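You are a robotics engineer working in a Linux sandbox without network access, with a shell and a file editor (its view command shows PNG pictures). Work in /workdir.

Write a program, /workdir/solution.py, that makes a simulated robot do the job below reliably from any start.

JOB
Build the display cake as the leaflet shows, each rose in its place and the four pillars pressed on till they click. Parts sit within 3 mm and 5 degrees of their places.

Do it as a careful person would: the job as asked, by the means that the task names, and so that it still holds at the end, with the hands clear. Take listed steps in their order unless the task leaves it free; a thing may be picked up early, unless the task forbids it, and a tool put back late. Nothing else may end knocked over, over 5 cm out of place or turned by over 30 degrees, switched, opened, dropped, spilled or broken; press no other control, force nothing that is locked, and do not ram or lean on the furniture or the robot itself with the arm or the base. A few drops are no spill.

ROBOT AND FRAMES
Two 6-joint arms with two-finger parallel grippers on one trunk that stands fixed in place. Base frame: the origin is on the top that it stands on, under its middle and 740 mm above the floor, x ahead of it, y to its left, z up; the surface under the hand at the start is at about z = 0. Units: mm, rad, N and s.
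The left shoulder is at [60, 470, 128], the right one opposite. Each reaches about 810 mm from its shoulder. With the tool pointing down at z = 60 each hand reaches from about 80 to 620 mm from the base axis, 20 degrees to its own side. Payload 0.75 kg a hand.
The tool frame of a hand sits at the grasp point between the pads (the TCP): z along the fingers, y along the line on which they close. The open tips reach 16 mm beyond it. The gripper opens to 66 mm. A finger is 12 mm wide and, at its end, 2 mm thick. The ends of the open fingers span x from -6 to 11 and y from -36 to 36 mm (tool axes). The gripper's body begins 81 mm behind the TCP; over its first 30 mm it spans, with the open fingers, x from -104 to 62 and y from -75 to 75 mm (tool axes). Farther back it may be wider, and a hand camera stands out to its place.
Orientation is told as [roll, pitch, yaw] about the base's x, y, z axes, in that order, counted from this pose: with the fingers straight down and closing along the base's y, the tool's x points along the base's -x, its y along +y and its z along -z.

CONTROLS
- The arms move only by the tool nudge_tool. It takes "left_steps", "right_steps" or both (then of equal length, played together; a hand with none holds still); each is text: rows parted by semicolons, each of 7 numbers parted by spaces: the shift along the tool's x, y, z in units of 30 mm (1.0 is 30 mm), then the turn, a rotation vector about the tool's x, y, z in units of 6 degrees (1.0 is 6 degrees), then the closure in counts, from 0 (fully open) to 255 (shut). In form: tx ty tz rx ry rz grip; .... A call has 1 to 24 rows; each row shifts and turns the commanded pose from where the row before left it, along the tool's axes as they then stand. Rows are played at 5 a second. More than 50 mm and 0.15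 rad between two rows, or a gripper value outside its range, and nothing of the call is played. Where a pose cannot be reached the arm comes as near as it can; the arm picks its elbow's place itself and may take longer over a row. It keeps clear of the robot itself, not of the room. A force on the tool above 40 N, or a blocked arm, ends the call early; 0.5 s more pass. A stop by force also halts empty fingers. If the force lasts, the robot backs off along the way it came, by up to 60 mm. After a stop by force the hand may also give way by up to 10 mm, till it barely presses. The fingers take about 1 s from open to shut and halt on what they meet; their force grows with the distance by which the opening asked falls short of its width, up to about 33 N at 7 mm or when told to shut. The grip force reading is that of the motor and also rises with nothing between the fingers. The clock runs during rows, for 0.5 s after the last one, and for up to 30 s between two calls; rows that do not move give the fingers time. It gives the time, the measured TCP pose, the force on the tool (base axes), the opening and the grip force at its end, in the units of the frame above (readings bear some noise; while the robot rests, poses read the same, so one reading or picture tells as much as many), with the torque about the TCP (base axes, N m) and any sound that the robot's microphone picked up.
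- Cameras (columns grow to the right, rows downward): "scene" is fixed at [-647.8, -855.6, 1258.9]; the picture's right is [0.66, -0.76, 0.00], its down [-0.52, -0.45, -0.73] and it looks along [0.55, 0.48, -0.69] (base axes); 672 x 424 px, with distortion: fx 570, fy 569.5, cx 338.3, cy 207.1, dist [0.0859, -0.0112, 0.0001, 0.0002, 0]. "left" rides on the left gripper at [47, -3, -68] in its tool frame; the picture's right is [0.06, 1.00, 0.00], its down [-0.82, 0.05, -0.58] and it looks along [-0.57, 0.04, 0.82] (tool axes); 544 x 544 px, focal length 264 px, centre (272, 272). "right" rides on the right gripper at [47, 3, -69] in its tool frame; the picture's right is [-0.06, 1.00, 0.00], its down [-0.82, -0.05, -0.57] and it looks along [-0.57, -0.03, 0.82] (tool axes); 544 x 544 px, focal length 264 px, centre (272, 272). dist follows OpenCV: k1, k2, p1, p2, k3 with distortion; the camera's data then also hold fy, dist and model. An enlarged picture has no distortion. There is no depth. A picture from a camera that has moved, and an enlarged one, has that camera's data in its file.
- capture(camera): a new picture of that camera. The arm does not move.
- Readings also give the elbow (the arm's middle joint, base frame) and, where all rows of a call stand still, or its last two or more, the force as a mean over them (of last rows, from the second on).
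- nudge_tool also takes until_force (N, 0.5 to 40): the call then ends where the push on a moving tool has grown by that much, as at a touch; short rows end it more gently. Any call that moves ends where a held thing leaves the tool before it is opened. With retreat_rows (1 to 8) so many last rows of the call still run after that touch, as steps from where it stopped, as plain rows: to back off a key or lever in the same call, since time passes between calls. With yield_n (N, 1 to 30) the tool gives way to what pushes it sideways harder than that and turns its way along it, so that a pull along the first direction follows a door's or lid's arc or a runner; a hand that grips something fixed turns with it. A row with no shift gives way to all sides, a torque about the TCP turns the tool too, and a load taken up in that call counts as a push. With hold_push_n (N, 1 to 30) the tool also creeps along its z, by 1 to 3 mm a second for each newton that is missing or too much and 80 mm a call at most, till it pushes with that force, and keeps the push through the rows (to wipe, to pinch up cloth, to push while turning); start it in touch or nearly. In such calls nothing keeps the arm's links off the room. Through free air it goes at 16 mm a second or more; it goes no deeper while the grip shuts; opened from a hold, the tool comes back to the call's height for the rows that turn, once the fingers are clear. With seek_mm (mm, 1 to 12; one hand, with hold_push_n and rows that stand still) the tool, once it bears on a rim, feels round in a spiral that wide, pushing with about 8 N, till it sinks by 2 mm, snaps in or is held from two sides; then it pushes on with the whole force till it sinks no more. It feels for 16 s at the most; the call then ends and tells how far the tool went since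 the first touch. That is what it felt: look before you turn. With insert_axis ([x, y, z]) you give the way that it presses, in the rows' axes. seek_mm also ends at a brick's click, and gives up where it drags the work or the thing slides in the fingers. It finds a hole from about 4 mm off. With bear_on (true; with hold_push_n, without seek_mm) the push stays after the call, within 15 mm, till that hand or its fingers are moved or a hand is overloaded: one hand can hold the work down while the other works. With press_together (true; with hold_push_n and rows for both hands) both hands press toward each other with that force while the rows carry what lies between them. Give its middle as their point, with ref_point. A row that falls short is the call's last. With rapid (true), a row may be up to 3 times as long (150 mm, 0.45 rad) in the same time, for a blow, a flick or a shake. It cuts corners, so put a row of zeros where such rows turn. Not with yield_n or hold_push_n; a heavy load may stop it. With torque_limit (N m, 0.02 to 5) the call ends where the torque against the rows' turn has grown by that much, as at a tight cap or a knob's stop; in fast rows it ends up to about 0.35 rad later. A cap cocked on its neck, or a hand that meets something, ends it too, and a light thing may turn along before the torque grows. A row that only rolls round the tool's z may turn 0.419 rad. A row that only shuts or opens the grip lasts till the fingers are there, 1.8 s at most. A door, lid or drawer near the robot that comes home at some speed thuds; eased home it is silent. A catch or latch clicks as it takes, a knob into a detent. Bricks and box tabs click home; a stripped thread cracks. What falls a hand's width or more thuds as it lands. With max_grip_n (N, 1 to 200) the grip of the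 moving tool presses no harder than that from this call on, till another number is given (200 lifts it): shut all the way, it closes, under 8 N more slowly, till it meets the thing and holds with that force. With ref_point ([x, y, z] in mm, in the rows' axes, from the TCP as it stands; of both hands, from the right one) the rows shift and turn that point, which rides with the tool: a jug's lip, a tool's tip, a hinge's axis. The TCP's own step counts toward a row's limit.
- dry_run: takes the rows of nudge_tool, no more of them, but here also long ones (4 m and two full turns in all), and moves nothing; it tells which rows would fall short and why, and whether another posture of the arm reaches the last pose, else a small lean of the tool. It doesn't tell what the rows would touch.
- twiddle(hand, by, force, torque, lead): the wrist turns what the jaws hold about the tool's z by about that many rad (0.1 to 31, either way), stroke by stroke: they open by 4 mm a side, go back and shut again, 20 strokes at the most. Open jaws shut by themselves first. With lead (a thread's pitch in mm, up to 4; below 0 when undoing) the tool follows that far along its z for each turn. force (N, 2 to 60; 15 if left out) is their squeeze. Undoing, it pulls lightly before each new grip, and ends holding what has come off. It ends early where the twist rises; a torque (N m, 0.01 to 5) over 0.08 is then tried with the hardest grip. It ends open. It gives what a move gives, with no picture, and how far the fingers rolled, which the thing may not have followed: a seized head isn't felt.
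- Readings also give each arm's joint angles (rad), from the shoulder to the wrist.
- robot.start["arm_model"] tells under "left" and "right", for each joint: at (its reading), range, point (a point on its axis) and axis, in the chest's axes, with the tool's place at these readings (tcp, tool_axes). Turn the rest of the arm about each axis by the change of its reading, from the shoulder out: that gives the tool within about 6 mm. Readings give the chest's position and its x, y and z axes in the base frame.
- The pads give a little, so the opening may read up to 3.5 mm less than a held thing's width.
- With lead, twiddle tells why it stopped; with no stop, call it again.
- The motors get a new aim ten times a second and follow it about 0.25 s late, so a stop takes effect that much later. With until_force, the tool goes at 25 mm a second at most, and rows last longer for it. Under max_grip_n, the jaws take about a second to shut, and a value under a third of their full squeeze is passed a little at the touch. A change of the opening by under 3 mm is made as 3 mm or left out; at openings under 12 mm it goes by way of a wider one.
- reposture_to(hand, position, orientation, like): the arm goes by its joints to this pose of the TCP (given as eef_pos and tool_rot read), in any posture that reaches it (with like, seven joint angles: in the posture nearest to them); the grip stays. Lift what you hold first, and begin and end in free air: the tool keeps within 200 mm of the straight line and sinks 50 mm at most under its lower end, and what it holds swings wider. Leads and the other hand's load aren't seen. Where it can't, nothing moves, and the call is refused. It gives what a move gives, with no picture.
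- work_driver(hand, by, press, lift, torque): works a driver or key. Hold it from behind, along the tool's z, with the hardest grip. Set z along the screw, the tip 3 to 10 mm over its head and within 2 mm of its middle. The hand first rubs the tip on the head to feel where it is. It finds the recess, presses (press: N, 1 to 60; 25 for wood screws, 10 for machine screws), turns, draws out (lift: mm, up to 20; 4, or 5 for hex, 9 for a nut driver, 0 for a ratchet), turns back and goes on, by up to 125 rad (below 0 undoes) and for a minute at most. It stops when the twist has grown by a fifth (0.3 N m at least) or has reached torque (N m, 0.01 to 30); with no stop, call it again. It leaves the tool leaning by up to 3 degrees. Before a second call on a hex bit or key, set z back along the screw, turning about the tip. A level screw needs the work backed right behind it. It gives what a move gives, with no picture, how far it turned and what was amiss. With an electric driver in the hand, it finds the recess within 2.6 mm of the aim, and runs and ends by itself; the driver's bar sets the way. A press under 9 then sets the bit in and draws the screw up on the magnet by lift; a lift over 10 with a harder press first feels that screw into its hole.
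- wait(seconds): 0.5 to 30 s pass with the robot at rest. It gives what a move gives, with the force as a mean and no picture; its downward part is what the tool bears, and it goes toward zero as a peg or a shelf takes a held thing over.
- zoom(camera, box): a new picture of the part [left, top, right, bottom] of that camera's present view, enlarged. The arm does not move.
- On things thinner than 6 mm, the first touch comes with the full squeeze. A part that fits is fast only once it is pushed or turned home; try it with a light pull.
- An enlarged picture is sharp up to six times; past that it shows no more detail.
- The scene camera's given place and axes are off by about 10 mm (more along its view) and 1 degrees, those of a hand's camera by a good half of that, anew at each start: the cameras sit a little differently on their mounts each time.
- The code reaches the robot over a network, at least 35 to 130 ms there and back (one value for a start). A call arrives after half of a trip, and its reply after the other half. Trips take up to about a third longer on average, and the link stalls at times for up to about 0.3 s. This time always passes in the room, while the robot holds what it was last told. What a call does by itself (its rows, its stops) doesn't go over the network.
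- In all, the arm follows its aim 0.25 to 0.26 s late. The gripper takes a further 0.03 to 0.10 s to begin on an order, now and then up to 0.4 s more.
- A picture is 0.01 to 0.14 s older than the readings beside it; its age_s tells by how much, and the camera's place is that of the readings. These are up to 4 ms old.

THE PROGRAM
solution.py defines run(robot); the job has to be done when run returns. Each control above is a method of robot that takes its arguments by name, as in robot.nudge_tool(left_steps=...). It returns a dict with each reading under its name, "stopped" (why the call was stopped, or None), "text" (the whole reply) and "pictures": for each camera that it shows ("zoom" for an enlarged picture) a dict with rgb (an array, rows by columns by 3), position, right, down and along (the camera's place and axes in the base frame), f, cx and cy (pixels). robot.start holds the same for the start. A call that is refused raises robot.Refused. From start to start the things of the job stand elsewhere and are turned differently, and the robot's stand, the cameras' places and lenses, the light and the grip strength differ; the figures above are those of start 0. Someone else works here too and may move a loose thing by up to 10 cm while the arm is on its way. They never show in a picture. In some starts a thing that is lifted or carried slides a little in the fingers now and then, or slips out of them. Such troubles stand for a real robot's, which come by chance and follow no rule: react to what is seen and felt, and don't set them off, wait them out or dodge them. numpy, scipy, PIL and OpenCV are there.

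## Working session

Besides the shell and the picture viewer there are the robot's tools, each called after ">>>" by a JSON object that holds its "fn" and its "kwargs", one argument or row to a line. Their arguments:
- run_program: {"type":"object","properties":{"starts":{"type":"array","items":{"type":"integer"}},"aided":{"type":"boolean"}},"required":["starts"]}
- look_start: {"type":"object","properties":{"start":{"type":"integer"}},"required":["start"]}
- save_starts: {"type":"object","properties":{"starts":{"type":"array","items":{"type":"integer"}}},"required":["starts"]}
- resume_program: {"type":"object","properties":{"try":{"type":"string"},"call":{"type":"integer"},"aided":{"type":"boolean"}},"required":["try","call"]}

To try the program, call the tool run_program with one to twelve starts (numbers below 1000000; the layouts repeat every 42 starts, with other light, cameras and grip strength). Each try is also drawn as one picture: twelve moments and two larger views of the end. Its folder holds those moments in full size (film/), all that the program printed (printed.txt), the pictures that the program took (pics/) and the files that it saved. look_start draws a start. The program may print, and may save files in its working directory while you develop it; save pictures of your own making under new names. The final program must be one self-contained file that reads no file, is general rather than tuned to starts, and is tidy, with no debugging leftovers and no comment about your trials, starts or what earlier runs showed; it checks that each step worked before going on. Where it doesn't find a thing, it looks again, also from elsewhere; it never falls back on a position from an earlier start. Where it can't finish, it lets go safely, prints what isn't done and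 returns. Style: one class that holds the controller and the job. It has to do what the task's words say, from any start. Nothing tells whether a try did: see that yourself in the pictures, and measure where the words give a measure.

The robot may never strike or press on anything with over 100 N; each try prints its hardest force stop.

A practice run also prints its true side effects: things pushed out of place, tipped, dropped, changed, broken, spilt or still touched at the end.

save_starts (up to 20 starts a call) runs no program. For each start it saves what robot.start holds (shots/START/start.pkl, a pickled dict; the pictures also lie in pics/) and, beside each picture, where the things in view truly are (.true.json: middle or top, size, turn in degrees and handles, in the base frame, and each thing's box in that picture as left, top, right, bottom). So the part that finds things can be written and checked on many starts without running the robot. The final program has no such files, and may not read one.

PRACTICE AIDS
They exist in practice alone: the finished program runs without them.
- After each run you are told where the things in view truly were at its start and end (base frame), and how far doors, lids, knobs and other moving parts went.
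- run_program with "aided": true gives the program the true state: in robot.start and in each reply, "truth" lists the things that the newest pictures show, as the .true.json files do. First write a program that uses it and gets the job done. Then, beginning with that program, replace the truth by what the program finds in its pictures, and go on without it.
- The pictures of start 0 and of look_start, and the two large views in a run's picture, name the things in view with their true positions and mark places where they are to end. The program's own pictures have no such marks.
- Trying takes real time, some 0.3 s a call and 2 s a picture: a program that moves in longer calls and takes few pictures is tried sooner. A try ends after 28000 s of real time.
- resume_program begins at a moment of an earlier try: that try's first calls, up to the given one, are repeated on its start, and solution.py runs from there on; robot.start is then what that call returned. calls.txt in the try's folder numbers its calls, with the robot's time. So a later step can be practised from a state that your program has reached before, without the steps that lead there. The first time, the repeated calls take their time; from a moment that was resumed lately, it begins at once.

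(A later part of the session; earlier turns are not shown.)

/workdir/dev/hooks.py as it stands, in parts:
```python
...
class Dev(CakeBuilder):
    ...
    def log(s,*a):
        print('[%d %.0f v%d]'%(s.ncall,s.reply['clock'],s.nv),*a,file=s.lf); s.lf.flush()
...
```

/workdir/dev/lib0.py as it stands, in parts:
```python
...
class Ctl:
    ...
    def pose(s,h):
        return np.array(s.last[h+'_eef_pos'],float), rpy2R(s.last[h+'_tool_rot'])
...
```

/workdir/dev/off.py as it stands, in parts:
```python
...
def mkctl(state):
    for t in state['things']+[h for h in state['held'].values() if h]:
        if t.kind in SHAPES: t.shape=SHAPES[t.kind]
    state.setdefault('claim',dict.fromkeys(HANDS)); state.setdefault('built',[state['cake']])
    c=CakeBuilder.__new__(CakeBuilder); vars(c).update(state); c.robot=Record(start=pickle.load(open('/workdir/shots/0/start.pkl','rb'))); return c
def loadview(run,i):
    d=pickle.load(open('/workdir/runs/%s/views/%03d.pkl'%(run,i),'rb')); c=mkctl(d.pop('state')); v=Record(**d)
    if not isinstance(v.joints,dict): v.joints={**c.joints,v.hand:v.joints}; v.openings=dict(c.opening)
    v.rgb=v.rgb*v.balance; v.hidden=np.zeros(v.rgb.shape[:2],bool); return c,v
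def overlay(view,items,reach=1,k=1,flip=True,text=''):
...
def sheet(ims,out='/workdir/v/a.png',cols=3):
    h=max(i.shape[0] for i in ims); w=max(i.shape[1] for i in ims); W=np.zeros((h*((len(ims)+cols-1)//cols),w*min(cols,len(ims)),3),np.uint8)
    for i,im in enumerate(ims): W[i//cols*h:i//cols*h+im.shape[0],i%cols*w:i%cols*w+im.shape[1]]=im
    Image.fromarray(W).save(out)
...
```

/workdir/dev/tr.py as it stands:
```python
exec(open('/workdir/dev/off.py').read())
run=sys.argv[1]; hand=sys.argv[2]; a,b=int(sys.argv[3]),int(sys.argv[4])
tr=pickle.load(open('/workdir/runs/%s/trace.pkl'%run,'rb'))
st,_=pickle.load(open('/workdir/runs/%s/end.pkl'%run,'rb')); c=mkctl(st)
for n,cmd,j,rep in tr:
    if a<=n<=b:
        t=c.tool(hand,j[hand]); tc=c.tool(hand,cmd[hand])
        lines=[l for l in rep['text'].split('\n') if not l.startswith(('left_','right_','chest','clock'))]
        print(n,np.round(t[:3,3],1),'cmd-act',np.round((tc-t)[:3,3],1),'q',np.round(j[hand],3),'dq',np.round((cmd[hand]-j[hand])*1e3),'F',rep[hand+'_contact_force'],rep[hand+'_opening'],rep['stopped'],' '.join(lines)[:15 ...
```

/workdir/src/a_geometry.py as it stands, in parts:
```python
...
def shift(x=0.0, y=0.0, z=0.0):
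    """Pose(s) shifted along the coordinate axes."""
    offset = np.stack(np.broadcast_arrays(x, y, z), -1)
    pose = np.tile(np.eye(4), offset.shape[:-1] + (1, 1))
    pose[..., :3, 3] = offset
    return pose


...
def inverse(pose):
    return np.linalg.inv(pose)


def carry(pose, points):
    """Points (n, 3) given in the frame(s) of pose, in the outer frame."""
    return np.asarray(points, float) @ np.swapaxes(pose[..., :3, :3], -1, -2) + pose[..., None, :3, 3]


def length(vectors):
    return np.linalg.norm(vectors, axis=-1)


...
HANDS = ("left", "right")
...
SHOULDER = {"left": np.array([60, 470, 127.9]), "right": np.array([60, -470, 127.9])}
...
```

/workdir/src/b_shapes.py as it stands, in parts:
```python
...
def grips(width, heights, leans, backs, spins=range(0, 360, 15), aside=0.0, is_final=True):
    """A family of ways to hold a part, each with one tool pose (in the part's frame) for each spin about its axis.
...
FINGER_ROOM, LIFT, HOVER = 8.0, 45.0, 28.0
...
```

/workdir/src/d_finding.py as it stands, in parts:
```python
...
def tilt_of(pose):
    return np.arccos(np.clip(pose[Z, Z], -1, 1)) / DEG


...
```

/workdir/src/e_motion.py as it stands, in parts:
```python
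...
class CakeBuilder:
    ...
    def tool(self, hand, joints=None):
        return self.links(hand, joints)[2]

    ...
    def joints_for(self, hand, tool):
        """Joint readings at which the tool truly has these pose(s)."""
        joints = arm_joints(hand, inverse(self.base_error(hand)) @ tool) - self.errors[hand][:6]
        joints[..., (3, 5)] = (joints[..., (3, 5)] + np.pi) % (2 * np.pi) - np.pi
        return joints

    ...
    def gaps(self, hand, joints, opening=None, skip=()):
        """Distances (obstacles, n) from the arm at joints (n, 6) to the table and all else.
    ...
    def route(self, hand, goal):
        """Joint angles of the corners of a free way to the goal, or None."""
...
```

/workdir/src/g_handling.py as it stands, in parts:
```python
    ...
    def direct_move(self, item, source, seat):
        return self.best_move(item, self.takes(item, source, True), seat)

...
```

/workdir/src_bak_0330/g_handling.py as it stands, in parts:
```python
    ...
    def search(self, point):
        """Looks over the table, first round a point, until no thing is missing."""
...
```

```bash
cd /workdir; awk -F'[][ ]' '$2>=370 && $2<=495' runs/022_start10/log.txt | cut -c1-190
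```

```text
[373 572 v83] over cake q=0.87 at [ 0.6  0.1 29.2] lean [-1.  -1.5] head 45.0 surprise [ 0.3 -0.5  0.3  0.1 -1.7 -0.1] cake moved [-0.3  0.2 -0.1]
[378 576 v85] over cake q=0.96 at [-0.8 -0.  19.8] lean [-0.1 -0.5] head 45.0 surprise [-0.1  0.1  0.2  0.2 -0.6  0. ] cake moved [ 0.1 -0.4  0. ]
[385 582 v85] lower (5.6, array([ 0.7,  0.8,  5.6,  0.1, -0.3,  0. ]), array([-1. , -3.4,  8.1])) 
[388 583 v87] over cake q=0.75 at [0.2 0.3 5.4] lean [-0.3  0.4] head 45.0 surprise [-0.5 -0.7 -0.2 -0.7  0.4  0.1] cake moved [-0.1 -0.  -0.1]
[388 583 v87] insert False 
[392 586 v89] over cake q=0.93 at [ 0.2  1.1 29.3] lean [0.1 0.1] head 45.0 surprise [ 0.3  0.5  0.3  0.5  0.1 -0. ] cake moved [0.1 0.3 0. ]
[396 589 v91] over cake q=0.91 at [-0.2  0.7 21.4] lean [-0.  -0.5] head 45.2 surprise [ 0.2  0.2 -0.3  0.2 -0.5 -0. ] cake moved [-0.1 -0.1 -0. ]
[407 598 v91] lower (5.2, array([ 1.4,  0.9,  5.2,  0.3, -0.3, -0.2]), array([-1.7, -4.1,  9. ])) 
[410 600 v93] over cake q=0.74 at [0.2 0.9 5.5] lean [-0.1 -0.9] head 44.6 surprise [ 0.3 -0.2  0.2  0.1 -0.3 -0. ] cake moved [ 0.5  0.8 -0. ]
[410 600 v93] insert False 
[414 603 v95] over cake q=0.92 at [ 0.3 -0.3 30.3] lean [-0.1 -0.2] head 44.7 surprise [-0.3 -0.1 -0.  -0.4  0.7 -0.1] cake moved [ 0.  -0.1 -0.1]
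[418 606 v97] over cake q=0.91 at [-0.2 -0.4 22.1] lean [-0.2 -0.2] head 45.2 surprise [ 0.6  0.1 -0.1  0.  -0.3 -0. ] cake moved [0.1 0.3 0. ]
[428 615 v97] lower (5.2, array([ 0.1, -0.6,  5.2,  0.1,  0. , -0.6]), array([-1. , -4.8, 12.3])) 
[431 616 v99] over cake q=0.75 at [-0.1 -0.5  5.4] lean [0.6 0.3] head 44.4 surprise [-0.4  0.4  0.2  0.   0.7  0.1] cake moved [-0.   0.3  0. ]
[431 616 v99] insert False 
[436 620 v101] over cake q=0.93 at [ 0.4  1.1 26. ] lean [-0.6 -2.9] head 44.8 surprise [ 1.1  0.5 -0.2  1.6 -2.6 -0.1] cake moved [-0.  -0.1 -0. ]
[440 623 v103] over cake q=0.92 at [ 0.9 -0.1 22.8] lean [-0.8 -0.4] head 44.5 surprise [ 0.3  0.  -0.1 -0.1 -0.5 -0.2] cake moved [-0.   0.1  0. ]
[447 629 v103] lower (5.1, array([ 0.5,  0.4,  5.1,  0.2, -0.3, -0.1]), array([-1.6, -3.2,  7.2])) 
[450 631 v105] over cake q=0.73 at [-0.4 -0.2  5.1] lean [ 0.4 -0. ] head 45.0 surprise [-0.8 -0.3  0.   0.1  0.6  0.1] cake moved [ 0.1  0.  -0. ]
[450 631 v105] insert False 
[454 634 v107] over cake q=0.93 at [-0.9  0.2 30.6] lean [-0.1 -0.4] head 45.3 surprise [ 0.6  0.   0.3  0.1 -0.9 -0.1] cake moved [-0.1 -0.2 -0.1]
[460 638 v109] over cake q=0.92 at [-0.1 -0.3 19.3] lean [ 0.  -0.1] head 44.9 surprise [-0.2  0.1 -0.3  0.2 -0.1 -0.1] cake moved [0.1 0.1 0. ]
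[466 643 v109] lower (4.9, array([ 1.9,  0.7,  4.9,  0.6, -0.4, -0.2]), array([-1.7, -4.4, 13.2])) 
[469 645 v111] over cake q=0.74 at [-0.2  0.9  5. ] lean [ 0.9 -0.8] head 45.1 surprise [-0.1  0.5  0.2  0.6  0.5  0.1] cake moved [ 0.7  1.1 -0.1]
[469 645 v111] insert False 
[473 648 v113] over cake q=0.92 at [ 0.6  0.4 31.7] lean [ 0.2 -0.4] head 44.9 surprise [ 0.2 -0.5  0.2 -0.7 -0.3  0. ] cake moved [-0.1 -0.2 -0.1]
[481 654 v115] over cake q=0.91 at [ 0.6  0.2 19.5] lean [ 0.1 -0.3] head 44.6 surprise [ 0.1  0.1 -0.4  0.1 -0.  -0.2] cake moved [ 0.   0.1 -0. ]
[487 660 v115] lower (4.8, array([ 0.6,  0.1,  4.8,  0.1, -0.3, -0. ]), array([-0.7, -3.3,  9.6])) 
[490 661 v117] over cake q=0.72 at [0.1 0.3 5.1] lean [-0.8 -0.5] head 45.2 surprise [ 0.1  0.2  0.3 -0.4 -0.6  0.2] cake moved [ 0.2  0.5 -0. ]
[490 661 v117] insert False 
[491 663 v117] turn changed None
[491 663 v117] fit_part None 
[491 663 v117] GIVE UP right 26.4
[492 667 v117] > put_down [ 214.3 -149.1    0. ] tilt 0.0 az 0 head 45.0
[494 668 v118] in hand True 0.94 moved [-0.  -0.  -0.2  0.2  0.3  0.1] open 26.4
```

```bash
cd /workdir; awk -F'[][ ]' '$2>=335 && $2<=372' runs/022_start10/log.txt | cut -c1-190; awk -F'[][ ]' '$2>=496 && $2<=570' runs/022_start10/log.txt | cut -c1-190; cat > dev/t40.py <<'EOF'
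exec(open('/workdir/dev/off.py').read())
run=sys.argv[1]; ims=[]
for i in map(int,sys.argv[2:]):
    c,v=loadview(run,i); items=[(t.shape,t.pose) for t in c.built]+[(h.shape,c.tool(k)@h.pose) for k,h in c.held.items() if h]
    ims.append(overlay(v,[],k=500/len(v.rgb),text=i))
sheet(ims)
EOF
python3 dev/t40.py 022_start10 83 85 86
```

```text
[335 518 v75] over cake q=0.72 at [-0.6 -0.4  0.6] lean [0.3 1.6] head -15.2 surprise [-0.1 -0.3  0.5 -1.5 -0.1  0. ] cake moved [-0.1 -0.3 -0.2]
[335 518 v75] insert True 
[335 518 v75] fit_part ['left', 'right'] 
[340 522 v77] over cake q=0.85 at [-0.9 -0.6  0.4] lean [0.9 2.1] head -15.4 surprise [ 0.8 -0.7 -0.2 -0.6  0.5 -0. ] cake moved [ 0.9 -0.3  0.2]
[340 522 v77] add yellow rose True
[340 522 v77] SAVED step4
[340 522 v77] ===== white rose
[345 531 v78]   found white rose [536.3 -13.4  -0. ] tilt 0.1 az 18 head -2.0
[345 531 v78] inspect [536.3 -13.4  -0. ] tilt 0.1 az 18 head -2.0 
[349 539 v78] plan ('right', True, 3.06, 'grip', '[-2.5 -2.5 36.1] tilt 150.0 az 45 head -135.0', 'target', '[ 286.  -102.6   66.8] tilt 0.0 az -107 head 0.2') 
[360 554 v79] pick (True, 26.4, 7.5) 
[362 556 v80] in hand True 0.84 moved [-0.  -0.6 -0.2  0.6  2.8 -0.2] open 26.4
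[362 556 v80] turn changed 45
[366 563 v81] in hand True 0.81 moved [-1.  -0.1  0.2  0.2  1.5  0. ] open 26.4
[367 568 v81] watch True 
[498 673 v119] in hand True 0.88 moved [ 0.2  0.1 -0.2 -0.  -0.1  0.1] open 26.4
[503 678 v119] lower (0.7, array([ 1.2, -0.1,  0.7, -0.1, -0. ,  0.3]), array([-1.9, -2.9,  1.4])) 
[505 681 v119] put_down None 
[512 691 v121]   found white rose [ 214.7 -148.1    0.6] tilt 0.2 az 149 head -6.9
[512 691 v121] inspect [ 214.7 -148.1    0.6] tilt 0.2 az 149 head -6.9 
[514 694 v121] plan ('right', True, 1.72, 'grip', '[ 2.2 -3.9 35.4] tilt 140.0 az 120 head -60.0', 'target', '[286.8 -99.3  66.8] tilt 0.0 az 48 head -75.3') 
[524 706 v122] pick (True, 27.0, 5.1) 
[526 707 v123] in hand True 0.94 moved [-0.4 -0.  -0.1 -0.8  0.3  0.5] open 27.0
[526 707 v123] turn changed -75
[531 717 v124] in hand True 0.92 moved [-0.1  0.3 -0.3 -0.3 -0.   0.3] open 27.0
[532 722 v124] watch True 
[536 725 v126] over cake q=0.94 at [-0.2 -1.6 25.6] lean [-0.6 -0.1] head -75.4 surprise [ 0.3 -1.1  0.5  0.4  0.2 -0. ] cake moved [ 0.  -0.1  0.1]
[540 728 v128] over cake q=0.90 at [-0.3  0.7 21. ] lean [-0.4  0.1] head -74.8 surprise [ 0.3 -0.   0.   0.3 -0.4  0.1] cake moved [-0.2 -0.2 -0. ]
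[552 738 v128] lower (1.5, array([-0.5,  0.5,  1.5,  0.1,  0.3,  0.1]), array([-0.6, -0.1,  2.2])) 
[555 739 v130] over cake q=0.73 at [1.5 1.6 1.6] lean [-3.  -3.1] head -74.9 surprise [-0.6  1.6  0.4  3.6  2.  -0.1] cake moved [0.1 0.2 0.1]
[555 739 v130] insert True 
[555 739 v130] fit_part ['right', 'left'] 
[560 744 v132] over cake q=0.82 at [0.8 1.6 0.3] lean [-1.1 -2. ] head -75.2 surprise [ 0.9 -0.7 -1.2 -2.1 -0.6 -0. ] cake moved [ 0.2 -0.7  0.2]
[560 744 v132] add white rose True
[560 744 v132] SAVED step5
[560 744 v132] ===== pillar
[569 760 v134]   found pillar [ 321.9 -419.2   13.7] tilt 90.9 az -138 head 41.7
[569 760 v134] inspect [ 321.9 -419.2   13.7] tilt 90.9 az -138 head 41.7 
```

View /workdir/v/a.png

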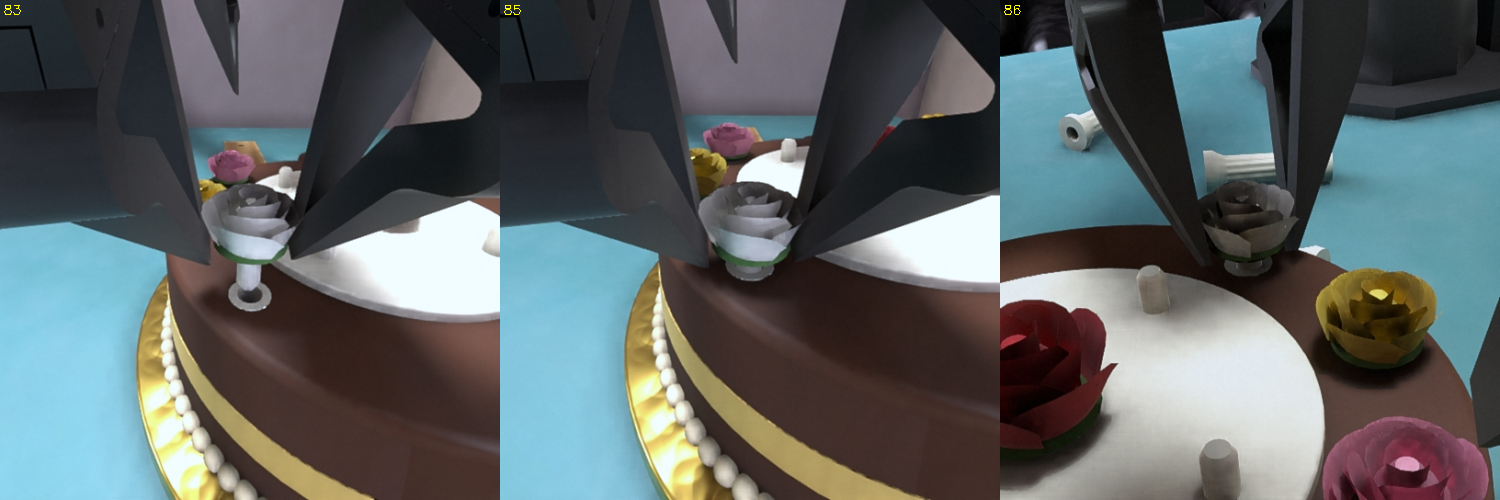

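```bash
cd /workdir; cat > dev/t41.py <<'EOF'
exec(open('/workdir/dev/off.py').read())
run=sys.argv[1]; hand=sys.argv[2]
for i in map(int,sys.argv[3:]):
    c,v=loadview(run,i); h=c.held[hand]; tool=c.tool(hand); loc=inverse(c.cake.pose)@tool
    g=inverse(h.pose); print(i,'grip',np.round(g[:3,3],1),'tilt',tilt_of(g).round(1),'open',c.opening[hand],'part z',(loc@h.pose)[:3,3])
    for s in (-1,1):
        for x in (-6,6):
            p=carry(loc,[(x,s*(c.opening[hand]/2+1),16)])[0]; print('   tip',s,x,p.round(1),'r',length(p[:2]).round(1))
    print('  gaps',np.sort(c.gaps(hand,c.joints[hand][None],opening=c.opening[hand])[:,0])[:4], np.sort(c.gaps(hand,c.joints[hand][None],opening=44)[:,0])[:4])
EOF
python3 dev/t41.py 022_start10 right 85 91 128; awk -F'[][ ]' '$2>=315 && $2<=420' runs/022_start8/log.txt | cut -c1-190
```

```text
85 grip [-2.6 -1.9 30.2] tilt 149.4 open 26.4 part z [-68.63 -52.43  72.37]
   tip -1 -6 [-54.5 -42.5  92.6] r 69.0
   tip -1 6 [-54.1 -52.7  86.4] r 75.6
   tip 1 -6 [-82.8 -42.5  91.2] r 93.1
   tip 1 6 [-82.5 -52.8  85.1] r 98.0
  gaps [ 3.55  6.03  6.7  13.96] [ 1.46  3.23  6.7  14.8 ]
91 grip [-2.6 -1.9 30.3] tilt 149.4 open 26.4 part z [-68.26 -51.9   71.97]
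   tip -1 -6 [-54.  -42.   92.3] r 68.4
   tip -1 6 [-53.7 -52.3  86.1] r 75.0
   tip 1 -6 [-82.3 -41.9  91. ] r 92.4
   tip 1 6 [-82.1 -52.2  84.8] r 97.3
  gaps [ 3.29  5.37  6.25 13.35] [ 0.95  2.9   6.1  14.37]
128 grip [ 2.1 -3.8 33.4] tilt 139.7 open 27.0 part z [-68.26 -52.85  67.91]
   tip -1 -6 [-50.7 -56.   93. ] r 75.5
   tip -1 6 [-57.2 -62.3  85.2] r 84.6
   tip 1 -6 [-70.9 -35.2  93.1] r 79.1
   tip 1 6 [-77.4 -41.5  85.3] r 87.8
  gaps [ 3.72  6.97 10.47 21.17] [ 3.69 11.31 14.46 14.83]
[316 491 v71] pick (True, 26.4, 4.2) 
[318 492 v72] in hand True 0.85 moved [ 0.5  1.  -1.  -0.2  0.5  1.2] open 26.4
[318 492 v72] turn changed 105
[323 502 v73] in hand True 0.95 moved [-0.2 -0.1 -0.  -0.1  0.3  0. ] open 26.4
[325 508 v73] watch True 
[330 512 v75] over cake q=0.95 at [ 0.1 -0.2 30. ] lean [ 0.5 -0.1] head 105.2 surprise [-0.6 -0.6  0.6  0.3 -0.1  0.1] cake moved [ 0.3 -0.1 -0.1]
[335 516 v77] over cake q=0.88 at [ 0.9 -0.3 19.8] lean [-0.4  0.1] head 104.5 surprise [ 0.   0.1 -0.  -0.2  0.  -0.1] cake moved [-0.3  0.1  0.1]
[344 524 v77] lower (1.3, array([ 0.5, -0.3,  1.3,  0.3, -0.4, -0.1]), array([2. , 2.3, 4.4])) 
[347 525 v79] over cake q=0.72 at [-0.1  0.7  0.7] lean [0.1 0.1] head 104.9 surprise [ 0.1  0.5 -0.6 -0.2  0.5  0.1] cake moved [-0.2 -0.1  0. ]
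[347 525 v79] insert True 
[347 525 v79] fit_part ['right', 'left'] 
[352 530 v81] over cake q=0.89 at [1.4 1.1 0.1] lean [-2.5 -2.2] head 104.2 surprise [-1.7  0.8 -0.6 -3.1 -1.7  0. ] cake moved [-1.8 -1.1  0.8]
[352 530 v81] add yellow rose True
[352 530 v81] SAVED step4
[352 530 v81] ===== white rose
[363 554 v83]   found white rose [594.5 103.9   0.5] tilt 0.2 az 51 head 6.5
[363 554 v83] inspect [594.5 103.9   0.5] tilt 0.2 az 51 head 6.5 
[365 557 v83] plan ('left', True, 3.54, 'grip', '[-2.5  2.5 36.1] tilt 150.0 az -45 head 135.0', 'target', '[ 224.9 -105.4   66.8] tilt 0.0 az 146 head -89.0') 
[377 572 v84] pick (True, 26.4, 5.5) 
[379 574 v85] in hand True 0.86 moved [ 0.4 -0.6 -0.8  1.   0.1  0.5] open 26.4
[379 574 v85] turn changed -90
[383 584 v86] in hand True 0.95 moved [-0.   0.1 -0.   0.1  0.   0.4] open 26.4
[384 588 v86] watch True 
[389 592 v88] over cake q=0.93 at [ 1.5  0.1 27.8] lean [0.2 0.4] head -89.7 surprise [-0.6  0.5  0.8 -0.4 -0.3 -0.1] cake moved [-0.1 -0.2 -0.2]
[393 595 v90] over cake q=0.87 at [-0.2  0.4 21.4] lean [ 0.1 -0.2] head -89.8 surprise [0.1 0.1 0.  0.2 0.2 0.1] cake moved [-0.1 -0.2 -0.1]
[410 610 v90] lower (2.8, array([ 0.6,  0. ,  2.8, -0. , -0.2, -0.1]), array([ 0.9, -0.6,  5.8])) 
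[413 611 v92] over cake q=0.67 at [ 1.  -0.9  3.3] lean [-1.6  1.8] head -90.1 surprise [ 0.3  1.1  0.6  1.5 -1.5  0.1] cake moved [0.1 0.1 0.1]
[413 611 v92] insert False 
[414 613 v92] turn changed None
[414 613 v92] fit_part None 
[414 613 v92] GIVE UP left 26.4
[415 617 v92] > put_down [462.7  43.5   0. ] tilt 0.0 az 0 head -15.0
[417 618 v93] in hand True 0.95 moved [-0.3 -1.5 -1.  -1.4  2.2  0.4] open 26.4
```

```bash
cd /workdir; python3 dev/tr.py 022_start10 right 351 362 | cut -c1-170; python3 dev/t41.py 022_start10 right 79 80 83| grep grip;  python3 dev/tr.py 022_start8 left 368 378 | cut -c1-170; python3 dev/t41.py 022_start8 left 84 90
```

```text
351 [531.4 -13.7  89.6] cmd-act [ 2.4 -2.2 21.5] q [ 0.79  0.81  0.86 -0.06  0.96 -0.01] dq [ -3.   0. -75.  -7.  82.   1.] F [0.6, 0.1, 2.5] 44.1 None right joints allow
352 [531.4 -18.3  76. ] cmd-act [2.4 2.5 5.1] q [ 0.79  0.82  0.89 -0.07  0.95 -0.  ] dq [ -1.   5. -23.   3.   6.  -5.] F [-3.9, -3.6, 0.5] 44.1 None right joints allow 
353 [534.1 -13.8  83.2] cmd-act [  0.3  -4.3 -10. ] q [ 0.79  0.83  0.85 -0.06  0.96 -0.02] dq [ -2.   4.  21. -12. -11.  13.] F [-5.6, -6.1, -0.8] 44.1 None right joints
354 [534.3 -13.8  83.2] cmd-act [ 1.3 -0.5 -2.7] q [ 0.78  0.83  0.85 -0.06  0.96 -0.02] dq [-1.  7. -4. -6. -0.  6.] F [-6.1, -4.5, -0.6] 44.1 None 
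356 [535.5 -14.2  58.9] cmd-act [ 0.1 -0.1 21.5] q [ 0.78  0.86  0.88 -0.07  0.91 -0.01] dq [ -0. -18. -36.   2.  51.  -1.] F [0.6, 1.1, 1.7] 44.1 None right joints allow
357 [533.4 -14.2  45. ] cmd-act [-0.3 -0.6  6. ] q [ 0.79  0.86  0.92 -0.07  0.87 -0.  ] dq [  2.  -2. -19.  -9.  30.   3.] F [0.2, -0.2, 2.1] 44.1 None right joints allo
358 [534.7 -15.   35.1] cmd-act [-2.9 -0.3  1.4] q [ 0.79  0.87  0.93 -0.09  0.85  0.  ] dq [ 3. -7.  6. -3.  9.  4.] F [1.3, 1.0, 0.8] 44.1 None right joints allow a tur
359 [534.3 -15.9  30.8] cmd-act [-0.4 -1.7 -2.9] q [ 0.79  0.88  0.94 -0.09  0.84  0.  ] dq [-1. -0.  9. -2. -5. -1.] F [-3.2, -2.9, 0.5] 26.4 None right joints allow a t
360 [535.  -15.6  71.3] cmd-act [ -1.2  -1.9 -43.5] q [ 0.78  0.85  0.86 -0.07  0.96 -0.01] dq [   3.   30.   91.  -22. -121.   16.] F [1.8, 2.1, -2.3] 26.4 None right jo
361 [535.2 -15.5  72.2] cmd-act [ 0.6 -1.  17.9] q [ 0.78  0.85  0.86 -0.07  0.95 -0.01] dq [ -0. -34.  13.  -6.  -4.   7.] F [2.5, 1.6, -3.2] 26.4 None 
79 grip [-2.2 -3.6 30.8] tilt 150.2 open 26.4 part z [183.07  36.03  41.36]
80 grip [-3.7 -2.7 30.8] tilt 148.5 open 26.4 part z [-67.75 -57.9  117.03]
83 grip [-3.  -1.9 30.4] tilt 148.8 open 26.4 part z [-69.13 -53.96  86.41]
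368 [589.1 107.2  85.6] cmd-act [ 3.5 -0.   0. ] q [ 0.6   0.74  1.    0.05  0.84 -0.09] dq [  0.  12. -21. -13.   7.  -2.] F [-0.9, 0.7, 1.3] 43.7 None left joints allow
369 [589.2 107.6  76.2] cmd-act [ 2.9 -1.8  6. ] q [ 0.6   0.76  0.99  0.03  0.85 -0.09] dq [ -1.   2. -20.   1.   6.  -4.] F [-5.6, 4.9, -0.1] 43.7 None left joints allo
370 [591.7 106.2  81.7] cmd-act [ 1.8 -0.7 -3.7] q [ 0.6   0.77  0.97  0.03  0.86 -0.09] dq [  1.  13. -14.  -7.   3.  -5.] F [-7.5, 4.2, -1.4] 43.7 None left joints allo
371 [592.1 105.9  82.4] cmd-act [4.4 0.1 1.8] q [ 0.6   0.77  0.97  0.03  0.86 -0.09] dq [ -3.   9. -20.  -5.   2.  -7.] F [-5.5, 3.6, -0.3] 43.7 None 
373 [593.4 105.2  58.9] cmd-act [ 3.   0.7 25.3] q [ 0.6   0.8   0.99  0.03  0.81 -0.09] dq [ -3. -20. -44.  -5.  53.  -6.] F [1.4, -0.6, 1.9] 43.7 None left joints allow
374 [592.1 105.1  44.6] cmd-act [2.8 1.3 9.2] q [ 0.6   0.81  1.01  0.04  0.78 -0.1 ] dq [ -3.  -1. -32.  -7.  35.  -0.] F [0.5, -1.5, 1.3] 43.7 None left joints allow a 
375 [592.  105.3  36. ] cmd-act [1.9 1.4 3.5] q [ 0.6   0.82  1.02  0.04  0.76 -0.1 ] dq [ -3.   4. -22.  -5.  25.  -3.] F [2.0, -0.9, 1.6] 43.7 None left joints allow a 
376 [591.  105.9  32.2] cmd-act [ 3.   1.3 -0.8] q [ 0.6   0.82  1.02  0.04  0.77 -0.1 ] dq [ -3.   7. -10.  -6.   1.  -6.] F [-1.4, 1.2, 3.4] 26.4 None left joints allow
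377 [590.7 107.4  70. ] cmd-act [  3.2  -0.2 -38.6] q [ 0.6   0.78  0.97  0.04  0.86 -0.09] dq [ -1.  50.  40.  -3. -94. -11.] F [0.8, -1.0, -2.0] 26.4 None left joints a
378 [590.7 107.   70.9] cmd-act [ 5.5 -0.5 22.6] q [ 0.6   0.78  0.97  0.04  0.86 -0.09] dq [ -1. -22. -23. -12.   7.   1.] F [1.5, -1.7, -2.8] 26.4 None 
84 grip [-3.5  2.9 31.7] tilt 150.5 open 26.4 part z [304.37 149.87  39.11]
   tip -1 -6 [301.9 133.   59.9] r 329.9
   tip -1 6 [293.7 139.7  54.1] r 325.3
   tip 1 -6 [319.9 155.   59.7] r 355.5
   tip 1 6 [311.8 161.6  53.9] r 351.2
  gaps [19.34 54.17 74.28] [19.34 54.08 74.28]
90 grip [-3.3  3.5 31.6] tilt 149.8 open 26.4 part z [-68.49 -54.22  69.53]
   tip -1 -6 [-84.5 -49.7  90.5] r 98.0
   tip -1 6 [-77.1 -42.4  84.5] r 88.0
   tip 1 -6 [-64.7 -70.1  90.2] r 95.4
   tip 1 6 [-57.3 -62.8  84.2] r 85.0
  gaps [ 2.66  5.08  6.38 10.42] [ 2.56  3.61  5.08 11.22]
```

```bash
cd /workdir; cat > dev/t42.py <<'EOF'
exec(open('/workdir/dev/off.py').read())
rows=[]; grips=[]
for run in sorted(glob.glob('/workdir/runs/022_*')):
    tr=pickle.load(open(run+'/trace.pkl','rb')); calls={int(l.split()[0]):l.split()[3] for l in open(run+'/calls.txt') if l.split() and l.split()[0].isdigit()}
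    for (n0,c0,j0,r0),(n1,c1,j1,r1),(n2,c2,j2,r2) in zip(tr,tr[1:],tr[2:]):
        for h in HANDS:
            p=[np.array(r[h+'_eef_pos']) for r in (r0,r1,r2)]
            reach=length((p[1]-SHOULDER[h])[:2]); mv=p[1]-p[0]
            if calls.get(n2)=='wait' and calls.get(n1)=='nudge_tool' and 0.3<length(mv)<30: rows.append((reach,length(mv),*(p[2]-p[1])))
            if calls.get(n2)=='nudge_tool' and r1[h+'_opening']-r2[h+'_opening']>8 and r2[h+'_gripper_force']>3 and p[1][2]<70: grips.append((reach,length(mv),*(p[2]-p[1])))
for name,R in (('wait',np.array(rows)),('grip',np.array(grips))):
    for lo,hi in ((0,300),(300,400),(400,500),(500,550),(550,600),(600,650),(650,800)):
        m=(R[:,0]>=lo)&(R[:,0]<hi)
        if m.any(): print(name,lo,hi,m.sum(),'xy',np.percentile(length(R[m,2:4]),[50,90,100]).round(1),'z',np.percentile(R[m,4],[0,10,50,90,100]).round(1))
EOF
python3 dev/t42.py
```

```text
wait 0 300 308 xy [0.1 0.4 0.9] z [-1.6 -0.7  0.1  0.3  0.6]
wait 300 400 249 xy [0.1 0.4 1.2] z [-1.8 -0.6  0.   0.3  0.7]
wait 400 500 213 xy [0.2 0.6 1.3] z [-1.8 -0.8 -0.2  0.3  1.3]
wait 500 550 155 xy [0.2 0.5 1.3] z [-1.5 -0.8  0.   0.5  1.4]
wait 550 600 130 xy [0.2 0.5 1. ] z [-2.2 -0.7  0.   0.6  2.8]
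wait 600 650 34 xy [0.2 0.5 0.9] z [-1.7 -1.1  0.   0.9  1.9]
wait 650 800 6 xy [0.2 0.4 0.5] z [-1.7 -1.2 -0.4  0.3  0.7]
grip 0 300 68 xy [0.5 1.1 1.7] z [-1.9 -1.4 -0.6  0.4  1.5]
grip 300 400 59 xy [0.5 1.  2.1] z [-2.  -1.7 -0.8  0.1  0.6]
grip 400 500 29 xy [0.7 1.7 2.6] z [-2.5 -2.  -0.8  0.4  1.7]
grip 500 550 12 xy [0.9 1.8 2. ] z [-3.2 -2.8 -1.3 -0.1 -0.1]
grip 550 600 4 xy [1.  1.8 2.2] z [-3.6 -3.2 -1.1  0.2  0.2]
grip 600 650 6 xy [1.1 1.7 1.9] z [-2.9 -2.6 -2.2 -1.  -0.9]
grip 650 800 5 xy [1.2 1.8 1.9] z [-4.3 -4.1 -3.8 -0.2  0.4]
```

```bash
cd /workdir; cat > dev/t43.py <<'EOF'
exec(open('/workdir/dev/off.py').read())
import re
out=[]
for run in sorted(glob.glob('/workdir/runs/022_*')):
    kind=None; L=open(run+'/log.txt').read().split('\n')
    for i,l in enumerate(L):
        m=re.search(r'===== (.*)',l)
        if m: kind=m.group(1)
        m=re.match(r'\[(\d+) \d+ v(\d+)\] lower \(([-\d.]+), array\(.*\), array\(\[(.*)\]\)\)',l)
        if m and 'over cake' in L[i+1] and ('rose' in kind or kind=='topper'):
            vi=int(m.group(2))+2
            d=pickle.load(open(run+'/views/%03d.pkl'%(vi-1),'rb')); c=mkctl(d['state']); hand=[h for h in HANDS if c.held[h]][0]
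            at=re.search(r'at \[(.*?)\]',L[i+1]).group(1).split()
            gap=np.sort(c.gaps(hand,c.joints[hand][None],opening=c.opening[hand])[:,0])[0]; g=inverse(c.held[hand].pose)
            out.append((round(gap,1),kind,run[-7:],m.group(1),'reached',m.group(3),at[2],'F',m.group(4),'lean',round(180-tilt_of(g)),'gz',g[2,3].round(1)))
for o in sorted(out)[:45]: print(*o)
print(len(out))
EOF
python3 dev/t43.py
```

```text
2.0 yellow rose _start9 314 reached -0.6 -0.3 F  1.4, -5.4,  3.  lean 21 gz 34.5
2.1 pink rose _start8 284 reached -0.2 0.4 F -2. ,  2.8, -0.6 lean 21 gz 34.5
2.2 pink rose start15 258 reached -0.1 -0.1 F  1.1, -0.6,  4.2 lean 22 gz 34.3
2.3 pink rose _start6 272 reached -0.3 -0.1 F  2.3, -6.1,  2.7 lean 21 gz 34.5
2.4 yellow rose _start2 364 reached -0.1 0.1 F -0.3,  0.8,  0.2 lean 21 gz 34.6
2.5 white rose _start7 409 reached -0.1 0. F -2.1,  5.8,  0.5 lean 19 gz 34.4
2.6 white rose _start2 425 reached -0.1 0.4 F  4.7, -5.8,  3.3 lean 20 gz 34.7
2.7 pink rose _start4 260 reached 0.9 1.5 F 0.3, 0.1, 2.8 lean 39 gz 33.1
2.7 white rose _start8 410 reached 2.8 3.3 F  0.9, -0.6,  5.8 lean 30 gz 31.6
2.7 white rose _start8 475 reached 1.8 1.9 F -3.3, -4.3, 10.8 lean 30 gz 32.8
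2.8 pink rose _start7 289 reached -0.4 0.5 F 3.6, 6.4, 2.4 lean 18 gz 35.3
2.8 white rose _start6 404 reached 0.6 0.8 F -0.1,  4.9,  3.1 lean 31 gz 34.4
2.8 yellow rose _start7 350 reached 1.4 1.1 F -1.9,  4.1, -0.7 lean 21 gz 33.5
2.8 yellow rose _start8 344 reached 1.3 0.7 F 2. , 2.3, 4.4 lean 31 gz 33.2
2.8 yellow rose start16 378 reached -0.2 0.4 F  2.1, -1.6,  2.7 lean 44 gz 34.9
2.9 white rose start15 372 reached -0.1 -0.3 F  0.4, -3.1,  1.2 lean 30 gz 34.6
3.0 white rose start10 487 reached 4.8 5.1 F -0.7, -3.3,  9.6 lean 27 gz 30.5
3.0 white rose start16 443 reached 2.4 2.7 F -1.9, -1.7,  7.9 lean 40 gz 31.6
3.1 white rose start10 466 reached 4.9 5. F -1.7, -4.4, 13.2 lean 27 gz 30.4
3.1 white rose start19 349 reached 1.1 1.2 F  2. , -3.9,  8.8 lean 29 gz 33.7
3.1 yellow rose start15 314 reached 0.4 0.4 F  0.1, -0.5,  0.9 lean 22 gz 34.7
3.2 pink rose _start2 308 reached 0.0 0.8 F -1.3,  1. , -0.5 lean 39 gz 34.3
3.2 white rose start10 428 reached 5.2 5.4 F -1. , -4.8, 12.3 lean 31 gz 30.2
3.2 white rose start18 347 reached 0.5 0.7 F -2.3,  4.5, -0.2 lean 30 gz 34.7
3.3 white rose start10 407 reached 5.2 5.5 F -1.7, -4.1,  9.  lean 31 gz 30.3
3.3 white rose start10 447 reached 5.1 5.1 F -1.6, -3.2,  7.2 lean 28 gz 30.4
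3.3 yellow rose start19 284 reached 0.3 0.5 F -2. ,  3.6, -0.2 lean 30 gz 34.6
3.4 pink rose _start7 246 reached 1.1 1.9 F -1.6,  3.2,  4.5 lean 39 gz 33.3
3.4 white rose _start4 399 reached -0.2 0.2 F  5.2, -8.1,  0.6 lean 30 gz 35.3
3.5 red rose _start7 193 reached 0.2 0.2 F  3.3, -3.2,  3.1 lean 49 gz 34.3
3.5 white rose _start9 378 reached 0.7 0.2 F  0.4, -0.4,  1.9 lean 40 gz 34.8
3.5 white rose start10 385 reached 5.6 5.4 F -1. , -3.4,  8.1 lean 31 gz 30.2
3.5 yellow rose _start0 368 reached -0.4 -0.3 F -1.5,  4.4,  0.6 lean 21 gz 36.2
3.6 pink rose _start9 253 reached 0.6 0.8 F -0.9, -0.9,  4.5 lean 40 gz 33.9
3.6 yellow rose start18 280 reached -0.1 0.4 F  1. , -1.4, -0.2 lean 30 gz 35.3
3.7 pink rose start19 229 reached 0.5 0.9 F  1.2, -2.3,  3.  lean 40 gz 34.2
3.7 white rose start10 552 reached 1.5 1.6 F -0.6, -0.1,  2.2 lean 40 gz 33.4
3.8 red rose start15 201 reached 1.3 0.9 F 0.4, 0.1, 0.3 lean 50 gz 33.6
3.9 pink rose start18 220 reached 0.8 1. F 0.5, 0.9, 1.4 lean 40 gz 34.1
3.9 red rose _start9 192 reached -0.1 0.2 F  2.6, -4.1,  2.  lean 49 gz 34.6
3.9 yellow rose _start4 325 reached 1.3 -0.4 F  1.8, -5.2,  1.2 lean 21 gz 36.4
4.0 red rose _start4 200 reached 0.3 0.1 F  6.3, -4.6,  2.8 lean 50 gz 34.4
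4.0 red rose _start8 226 reached 0.3 0.2 F  4.8, -2.9,  3.8 lean 50 gz 34.4
4.0 white rose _start0 423 reached 0.2 0.1 F -4.5,  5.9, -0.3 lean 21 gz 35.8
4.1 pink rose _start0 313 reached -0.2 0.5 F  0.4, -1.4, -0.8 lean 45 gz 34.8
69
```

```bash
cd /workdir; awk -F'[][ ]' '$2>=690 && $2<=850' runs/022_start9/log.txt | cut -c1-190
```

```text
[692 958 v153] over cake q=0.78 at [ 0.7 -0.1  0.5] lean [-0.1  0.2] head 76.5 surprise [-0.   0.7 -0.   1.1 -0.2 -0.3] cake moved [-0.3 -0.2 -0.7]
[692 958 v153] add pillar True
[692 958 v153] SAVED step9
[692 958 v153] ===== upper plate
[700 974 v155]   found upper plate [ 429.8 -423.8    2. ] tilt 0.9 az 115 head 11.9
[700 974 v155] inspect [ 429.8 -423.8    2. ] tilt 0.9 az 115 head 11.9 
[702 976 v155] plan ('right', True, 0.05, 'grip', '[-2.4 -0.7 32.4] tilt 155.0 az 15 head -165.0', 'target', '[373.3 -77.8 153. ] tilt 0.0 az 91 head 42.0') 
[712 989 v156] pick (True, 27.1, 33.0) 
[714 991 v157] in hand True 0.71 moved [-1.  -0.7  1.6  0.3  0.2 -4.7] open 27.1
[718 999 v158] in hand True 0.16 moved [ 0.3 -0.1  0.1 -0.9 -0.5 -0.2] open 27.1
[719 1004 v158] watch True 
[724 1008 v160] over cake q=0.74 at [ 1.6 -0.4 19. ] lean [-0.4 -0.8] head -0.2 surprise [ 0.1 -0.1 -1.5  1.   0.3 -0.5] cake moved [ 0.1  0.4 -0.3]
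[729 1012 v162] over cake q=0.72 at [-0.2  0.3 12.7] lean [ 0.2 -0.1] head 0.2 surprise [0.  0.1 0.2 0.  0.1 0.1] cake moved [ 0.   0.  -0.1]
[736 1019 v162] lower (0.9, array([ 0.4,  0.3,  0.9,  0. , -0.2,  0.1]), array([-0.9, -1. ,  3.2])) 
[739 1020 v164] over cake q=0.72 at [1.  0.7 0.6] lean [ 0.1 -0. ] head 0.1 surprise [ 0.4  0.4 -0.2 -0.   0.1  0. ] cake moved [-0.2 -0.1 -0. ]
[739 1020 v164] insert True 
[739 1020 v164] fit_part ['right', 'left'] 
[744 1025 v166] over cake q=0.81 at [0.2 0.4 0.5] lean [-0.  -0.1] head 0.3 surprise [-0.9 -0.3 -0.1  0.  -0.1  0.3] cake moved [-0.   0.1  0.1]
[744 1025 v166] add upper plate True
[744 1025 v166] SAVED step10
[744 1025 v166] ===== top tier
[752 1042 v168]   found top tier [440.9 137.5  -1. ] tilt 0.7 az 105 head 0.7
[752 1042 v168] inspect [440.9 137.5  -1. ] tilt 0.7 az 105 head 0.7 
[754 1043 v168] plan ('left', True, 0.87, 'grip', '[19.5 23.6 52.1] tilt 145.0 az -45 head 135.0', 'target', '[373.4 -77.  165. ] tilt 0.0 az -164 head -3.4') 
[767 1059 v169] pick (True, 36.3, 6.3) 
[769 1060 v170] in hand True 0.75 moved [ 3.7 -0.5 -4.4  0.6 -8.2  0.8] open 36.3
[769 1060 v170] turn changed None
[769 1060 v170] fit_part None 
[769 1060 v170] GIVE UP left 36.3
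[769 1060 v170] > put_down [465.4 110.9   0. ] tilt 0.0 az 0 head 15.0
[770 1060 v171] in hand True 0.74 moved [ 0.3 -0.4 -0.2 -0.4 -0.2  2.7] open 36.3
[773 1063 v172] in hand True 0.74 moved [-0.   0.3 -0.   0.4 -0.2 -1.2] open 36.3
[778 1068 v172] lower (0.2, array([0.3, 0.2, 0.2, 0.1, 0.1, 0.2]), array([ 2.1, -0.5,  0. ])) 
[780 1071 v172] put_down None 
[787 1082 v174]   found top tier [466.9 110.3  -0.4] tilt 0.3 az 90 head 0.2
[787 1082 v174] inspect [466.9 110.3  -0.4] tilt 0.3 az 90 head 0.2 
[789 1083 v174] plan ('left', True, 0.86, 'grip', '[19.5 23.6 52.1] tilt 145.0 az -45 head 135.0', 'target', '[373.4 -77.  165. ] tilt 0.0 az -164 head -3.4') 
[799 1096 v175] pick (True, 38.6, 5.3) 
[801 1098 v176] in hand True 0.73 moved [-0.6  0.6 -0.7  0.3 -0.6 -1. ] open 38.6
[805 1105 v177] in hand True 0.23 moved [-0.1  0.4 -0.1  0.4 -0.1 -0.1] open 38.6
[806 1108 v177] watch True 
[811 1112 v179] over cake q=0.89 at [-1.7 -0.2 32.6] lean [0.5 0.6] head 2.7 surprise [-1.2 -0.5  0.6 -1.   0.3  3.5] cake moved [-0.1  0.3  0.9]
[816 1116 v181] over cake q=0.91 at [ 0.5  0.1 29.1] lean [-0.1  0.4] head -1.6 surprise [ 0.7 -0.2 -0.3  0.  -0.  -1.6] cake moved [ 0.3 -0.2 -0. ]
[835 1132 v181] lower (0.3, array([ 1. , -0.4,  0.3, -0.2, -0.3,  0.3]), array([ 5.4, -8.9,  3.2])) 
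[838 1134 v183] over cake q=0.91 at [1.1 0.1 0.4] lean [-0.2  0.4] head -0.1 surprise [-0.4 -0.2  0.2 -0.2  0.1 -0.7] cake moved [-0.4 -0.5 -0.1]
[838 1134 v183] insert True 
[838 1134 v183] fit_part ['left', 'right'] 
[843 1139 v185] over cake q=0.84 at [ 0.4 -0.1  0.4] lean [0.1 0.2] head 0.7 surprise [-0.3  0.3 -0.   0.1  0.2  0.7] cake moved [ 0.4  0.5 -0.1]
[843 1139 v185] add top tier True
[843 1139 v185] SAVED step11
[843 1139 v185] ===== topper
```

```bash
cd /workdir; grep -h "travel failed" runs/022_start*/log.txt | cut -c1-100; for s in 4 6 18; do grep -B2 -A4 "travel failed left \[[ 0-9.]*  *[0-9.]* *8[0-9]\." runs/022_start$s/log.txt | cut -c1-170; done
```

```text
[83 163 v24] travel failed left [169.68 321.72 258.3 ]
[10 14 v2] travel failed left [250.55  -5.59 259.21]
[108 186 v31] travel failed right [ 277.05 -441.05  253.86]
[174 308 v46] travel failed left [148.27 273.82  80.93]
[789 1025 v171] travel failed left [349.31 -47.55 288.05]
[344 570 v85] travel failed right [249.52 -74.56 116.22]
[10 15 v2] travel failed left [252.15  -6.08 258.65]
[343 506 v83] travel failed left [109.61 318.38  81.38]
[10 15 v2] travel failed left [252.79  -5.6  259.07]
[290 437 v68] travel failed left [128.46 319.23  81.62]
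[301 454 v70] travel failed left [128.12 319.49  81.72]
[388 573 v93] travel failed right [ 185.1  -176.7   115.58]
[341 503 v83] inspect [106.3 318.7   0.3] tilt 0.3 az -148 head -2.6 
[343 506 v83] plan ('left', True, 4.02, 'grip', '[ 3.5 -0.  36.1] tilt 150.0 az 180 head -0.0', 'target', '[253.4 -99.4  66.8] tilt 0.0 az 129 head 61.2') 
[343 506 v83] travel failed left [109.61 318.38  81.38]
[343 506 v83] pick (False, 44.5, 0.0) 
[351 518 v85]   found white rose [106.4 319.    0.5] tilt 0.4 az -83 head 6.5
[351 518 v85] inspect [106.4 319.    0.5] tilt 0.4 az -83 head 6.5 
[353 520 v85] plan ('left', True, 4.03, 'grip', '[ 3.4 -0.9 36.1] tilt 150.0 az 165 head -15.0', 'target', '[253.4 -99.4  66.8] tilt 0.0 az 129 head 76.2') 
[288 434 v68] inspect [125.  319.4   0.5] tilt 0.1 az -120 head -2.3 
[290 437 v68] plan ('left', True, 3.87, 'grip', '[ 3.5 -0.  36.1] tilt 150.0 az 180 head -0.0', 'target', '[164.2 -50.3  66.8] tilt 0.0 az 62 head 45.1') 
[290 437 v68] travel failed left [128.46 319.23  81.62]
[290 437 v68] pick (False, 44.5, 0.1) 
[299 452 v70]   found yellow rose [124.8 319.8   0.6] tilt 0.2 az -175 head -5.2
[299 452 v70] inspect [124.8 319.8   0.6] tilt 0.2 az -175 head -5.2 
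[301 454 v70] plan ('left', True, 3.87, 'grip', '[ 3.5 -0.  36.1] tilt 150.0 az 180 head -0.0', 'target', '[164.2 -50.3  66.8] tilt 0.0 az 62 head 45.1') 
[301 454 v70] travel failed left [128.12 319.49  81.72]
[301 454 v70] pick (False, 44.5, 0.1) 
[309 468 v72]   found yellow rose [125.1 320.1   0.3] tilt 0.3 az 120 head -4.5
[309 468 v72] inspect [125.1 320.1   0.3] tilt 0.3 az 120 head -4.5 
[311 470 v72] plan ('left', True, 3.87, 'grip', '[ 3.5 -0.  36.1] tilt 150.0 az 180 head -0.0', 'target', '[164.2 -50.3  66.8] tilt 0.0 az 62 head 45.1') 
[172 305 v46] inspect [144.5 271.9   0.5] tilt 0.4 az -146 head -2.8 
[174 308 v46] plan ('left', True, 2.06, 'grip', '[ 3.9  2.2 35.4] tilt 140.0 az -150 head 30.0', 'target', '[287.3   3.5  66.8] tilt 0.0 az 64 head 90.0') 
[174 308 v46] travel failed left [148.27 273.82  80.93]
[174 308 v46] pick (False, 44.0, 0.2) 
[181 319 v48]   found pink rose [144.2 272.    0.5] tilt 0.1 az -154 head 4.0
[181 319 v48] inspect [144.2 272.    0.5] tilt 0.1 az -154 head 4.0 
[183 322 v48] plan ('left', True, 2.06, 'grip', '[ 4.3  1.2 35.4] tilt 140.0 az -165 head 15.0', 'target', '[287.3   3.5  66.8] tilt 0.0 az 10 head 105.0') 
```

```bash
cd /workdir; cat > dev/t44.py <<'EOF'
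exec(open('/workdir/dev/off.py').read())
for run,vi,kind in (('022_start4',83,'white rose'),('022_start6',68,'yellow rose'),('022_start18',46,'pink rose')):
    c,v=loadview(run,vi-1); c.barred={h:[] for h in HANDS}
    item=min([t for t in c.things if t.kind==kind],key=lambda t:0); seat=c.cake.pose@c.place
    move=c.direct_move(item,item.pose,seat); hand=move.hand; c.opening[hand]=44
    above=shift(z=LIFT)@item.pose@move.grip; goal=c.joints_for(hand,above)
    print(run,move.cost,'start',c.joints[hand],'goal',goal); print(np.sort(c.gaps(hand,np.array([c.joints[hand],goal])),0)[:3].T)
    for k in range(6):
        t=time.time(); r=c.route(hand,goal); print('  ',None if r is None else len(r),round(time.time()-t,1),end='')
    print()
    raised=c.joints_for(hand, shift(z=[30,70,130,200]) @ above); print(raised, c.gaps(hand,raised).min(0))
EOF
python3 dev/t44.py
```

```text
022_start4 4.029578597953636 start [ 0.81 -0.32  2.34  0.    1.47 -1.5 ] goal [ 0.79 -0.29  2.5   0.4   1.31 -2.56]
[[11.92 30.   30.  ]
 [18.19 25.89 29.35]]
   None 0.4   2 0.2   None 0.3   2 0.1   3 0.3   2 0.1
[[ 0.79 -0.36  2.44  0.39  1.43 -2.51]
 [ 0.79 -0.43  2.35  0.39  1.59 -2.46]
 [ 0.79 -0.48  2.18  0.4   1.79 -2.38]
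 [ 0.79 -0.49  1.95  0.43  2.01 -2.28]] [  3.97  -9.35 -19.48 -19.81]
022_start6 3.857559379508163 start [ 0.23 -0.45  2.38  0.05  1.6  -1.47] goal [ 0.69 -0.26  2.48  0.39  1.34 -2.52]
[[21.3  30.   30.  ]
 [18.26 29.35 30.  ]]
   None 0.5   2 0.1   2 0.2   2 0.3   2 0.1   2 0.2
[[ 0.69 -0.33  2.42  0.38  1.46 -2.48]
 [ 0.69 -0.4   2.33  0.37  1.61 -2.42]
 [ 0.69 -0.45  2.16  0.38  1.82 -2.34]
 [ 0.69 -0.46  1.93  0.42  2.03 -2.25]] [  5.33  -6.95 -16.52 -17.19]
022_start18 2.062095961574249 start [ 0.61 -0.29  2.39  0.11  1.42 -1.07] goal [ 0.6  -0.14  2.44  0.61  1.29 -2.34]
[[15.41 30.   30.  ]
 [29.4  30.   30.  ]]
   None 0.4   2 0.2   3 0.3   2 0.3   None 0.5   2 0.1
[[ 0.6  -0.21  2.39  0.59  1.4  -2.26]
 [ 0.6  -0.29  2.31  0.57  1.53 -2.17]
 [ 0.6  -0.37  2.16  0.58  1.71 -2.04]
 [ 0.6  -0.39  1.95  0.61  1.9  -1.9 ]] [28.54 15.68  4.06  0.09]
```

```bash
cd /workdir; grep -E "lost|inspect None|thud" runs/022_start*/log.txt | cut -c10-130; ls runs/022_start0; cat runs/022_start0/printed.txt | head
```

```text
start0/log.txt:[183 329 v47] NOTE None ['heard: thud']
start0/log.txt:[194 346 v50] inspect None 
start16/log.txt:[117 240 v34] inspect None (7s cpu)
start16/log.txt:[284 454 v67] NOTE None ['heard: thud']
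start16/log.txt:[293 465 v70] inspect None 
start18/log.txt:[733 969 v157] inspect None 
start7/log.txt:[789 1065 v175] inspect None 
start8/log.txt:[932 1269 v194] inspect None 
cal.pkl
calls.txt
end.pkl
film
film.png
log.txt
pics
printed.txt
solution.py
step1.pkl
step10.pkl
step11.pkl
step2.pkl
step3.pkl
step4.pkl
step5.pkl
step6.pkl
step7.pkl
step8.pkl
step9.pkl
survey.pkl
trace.pkl
views
The cake is built.
```

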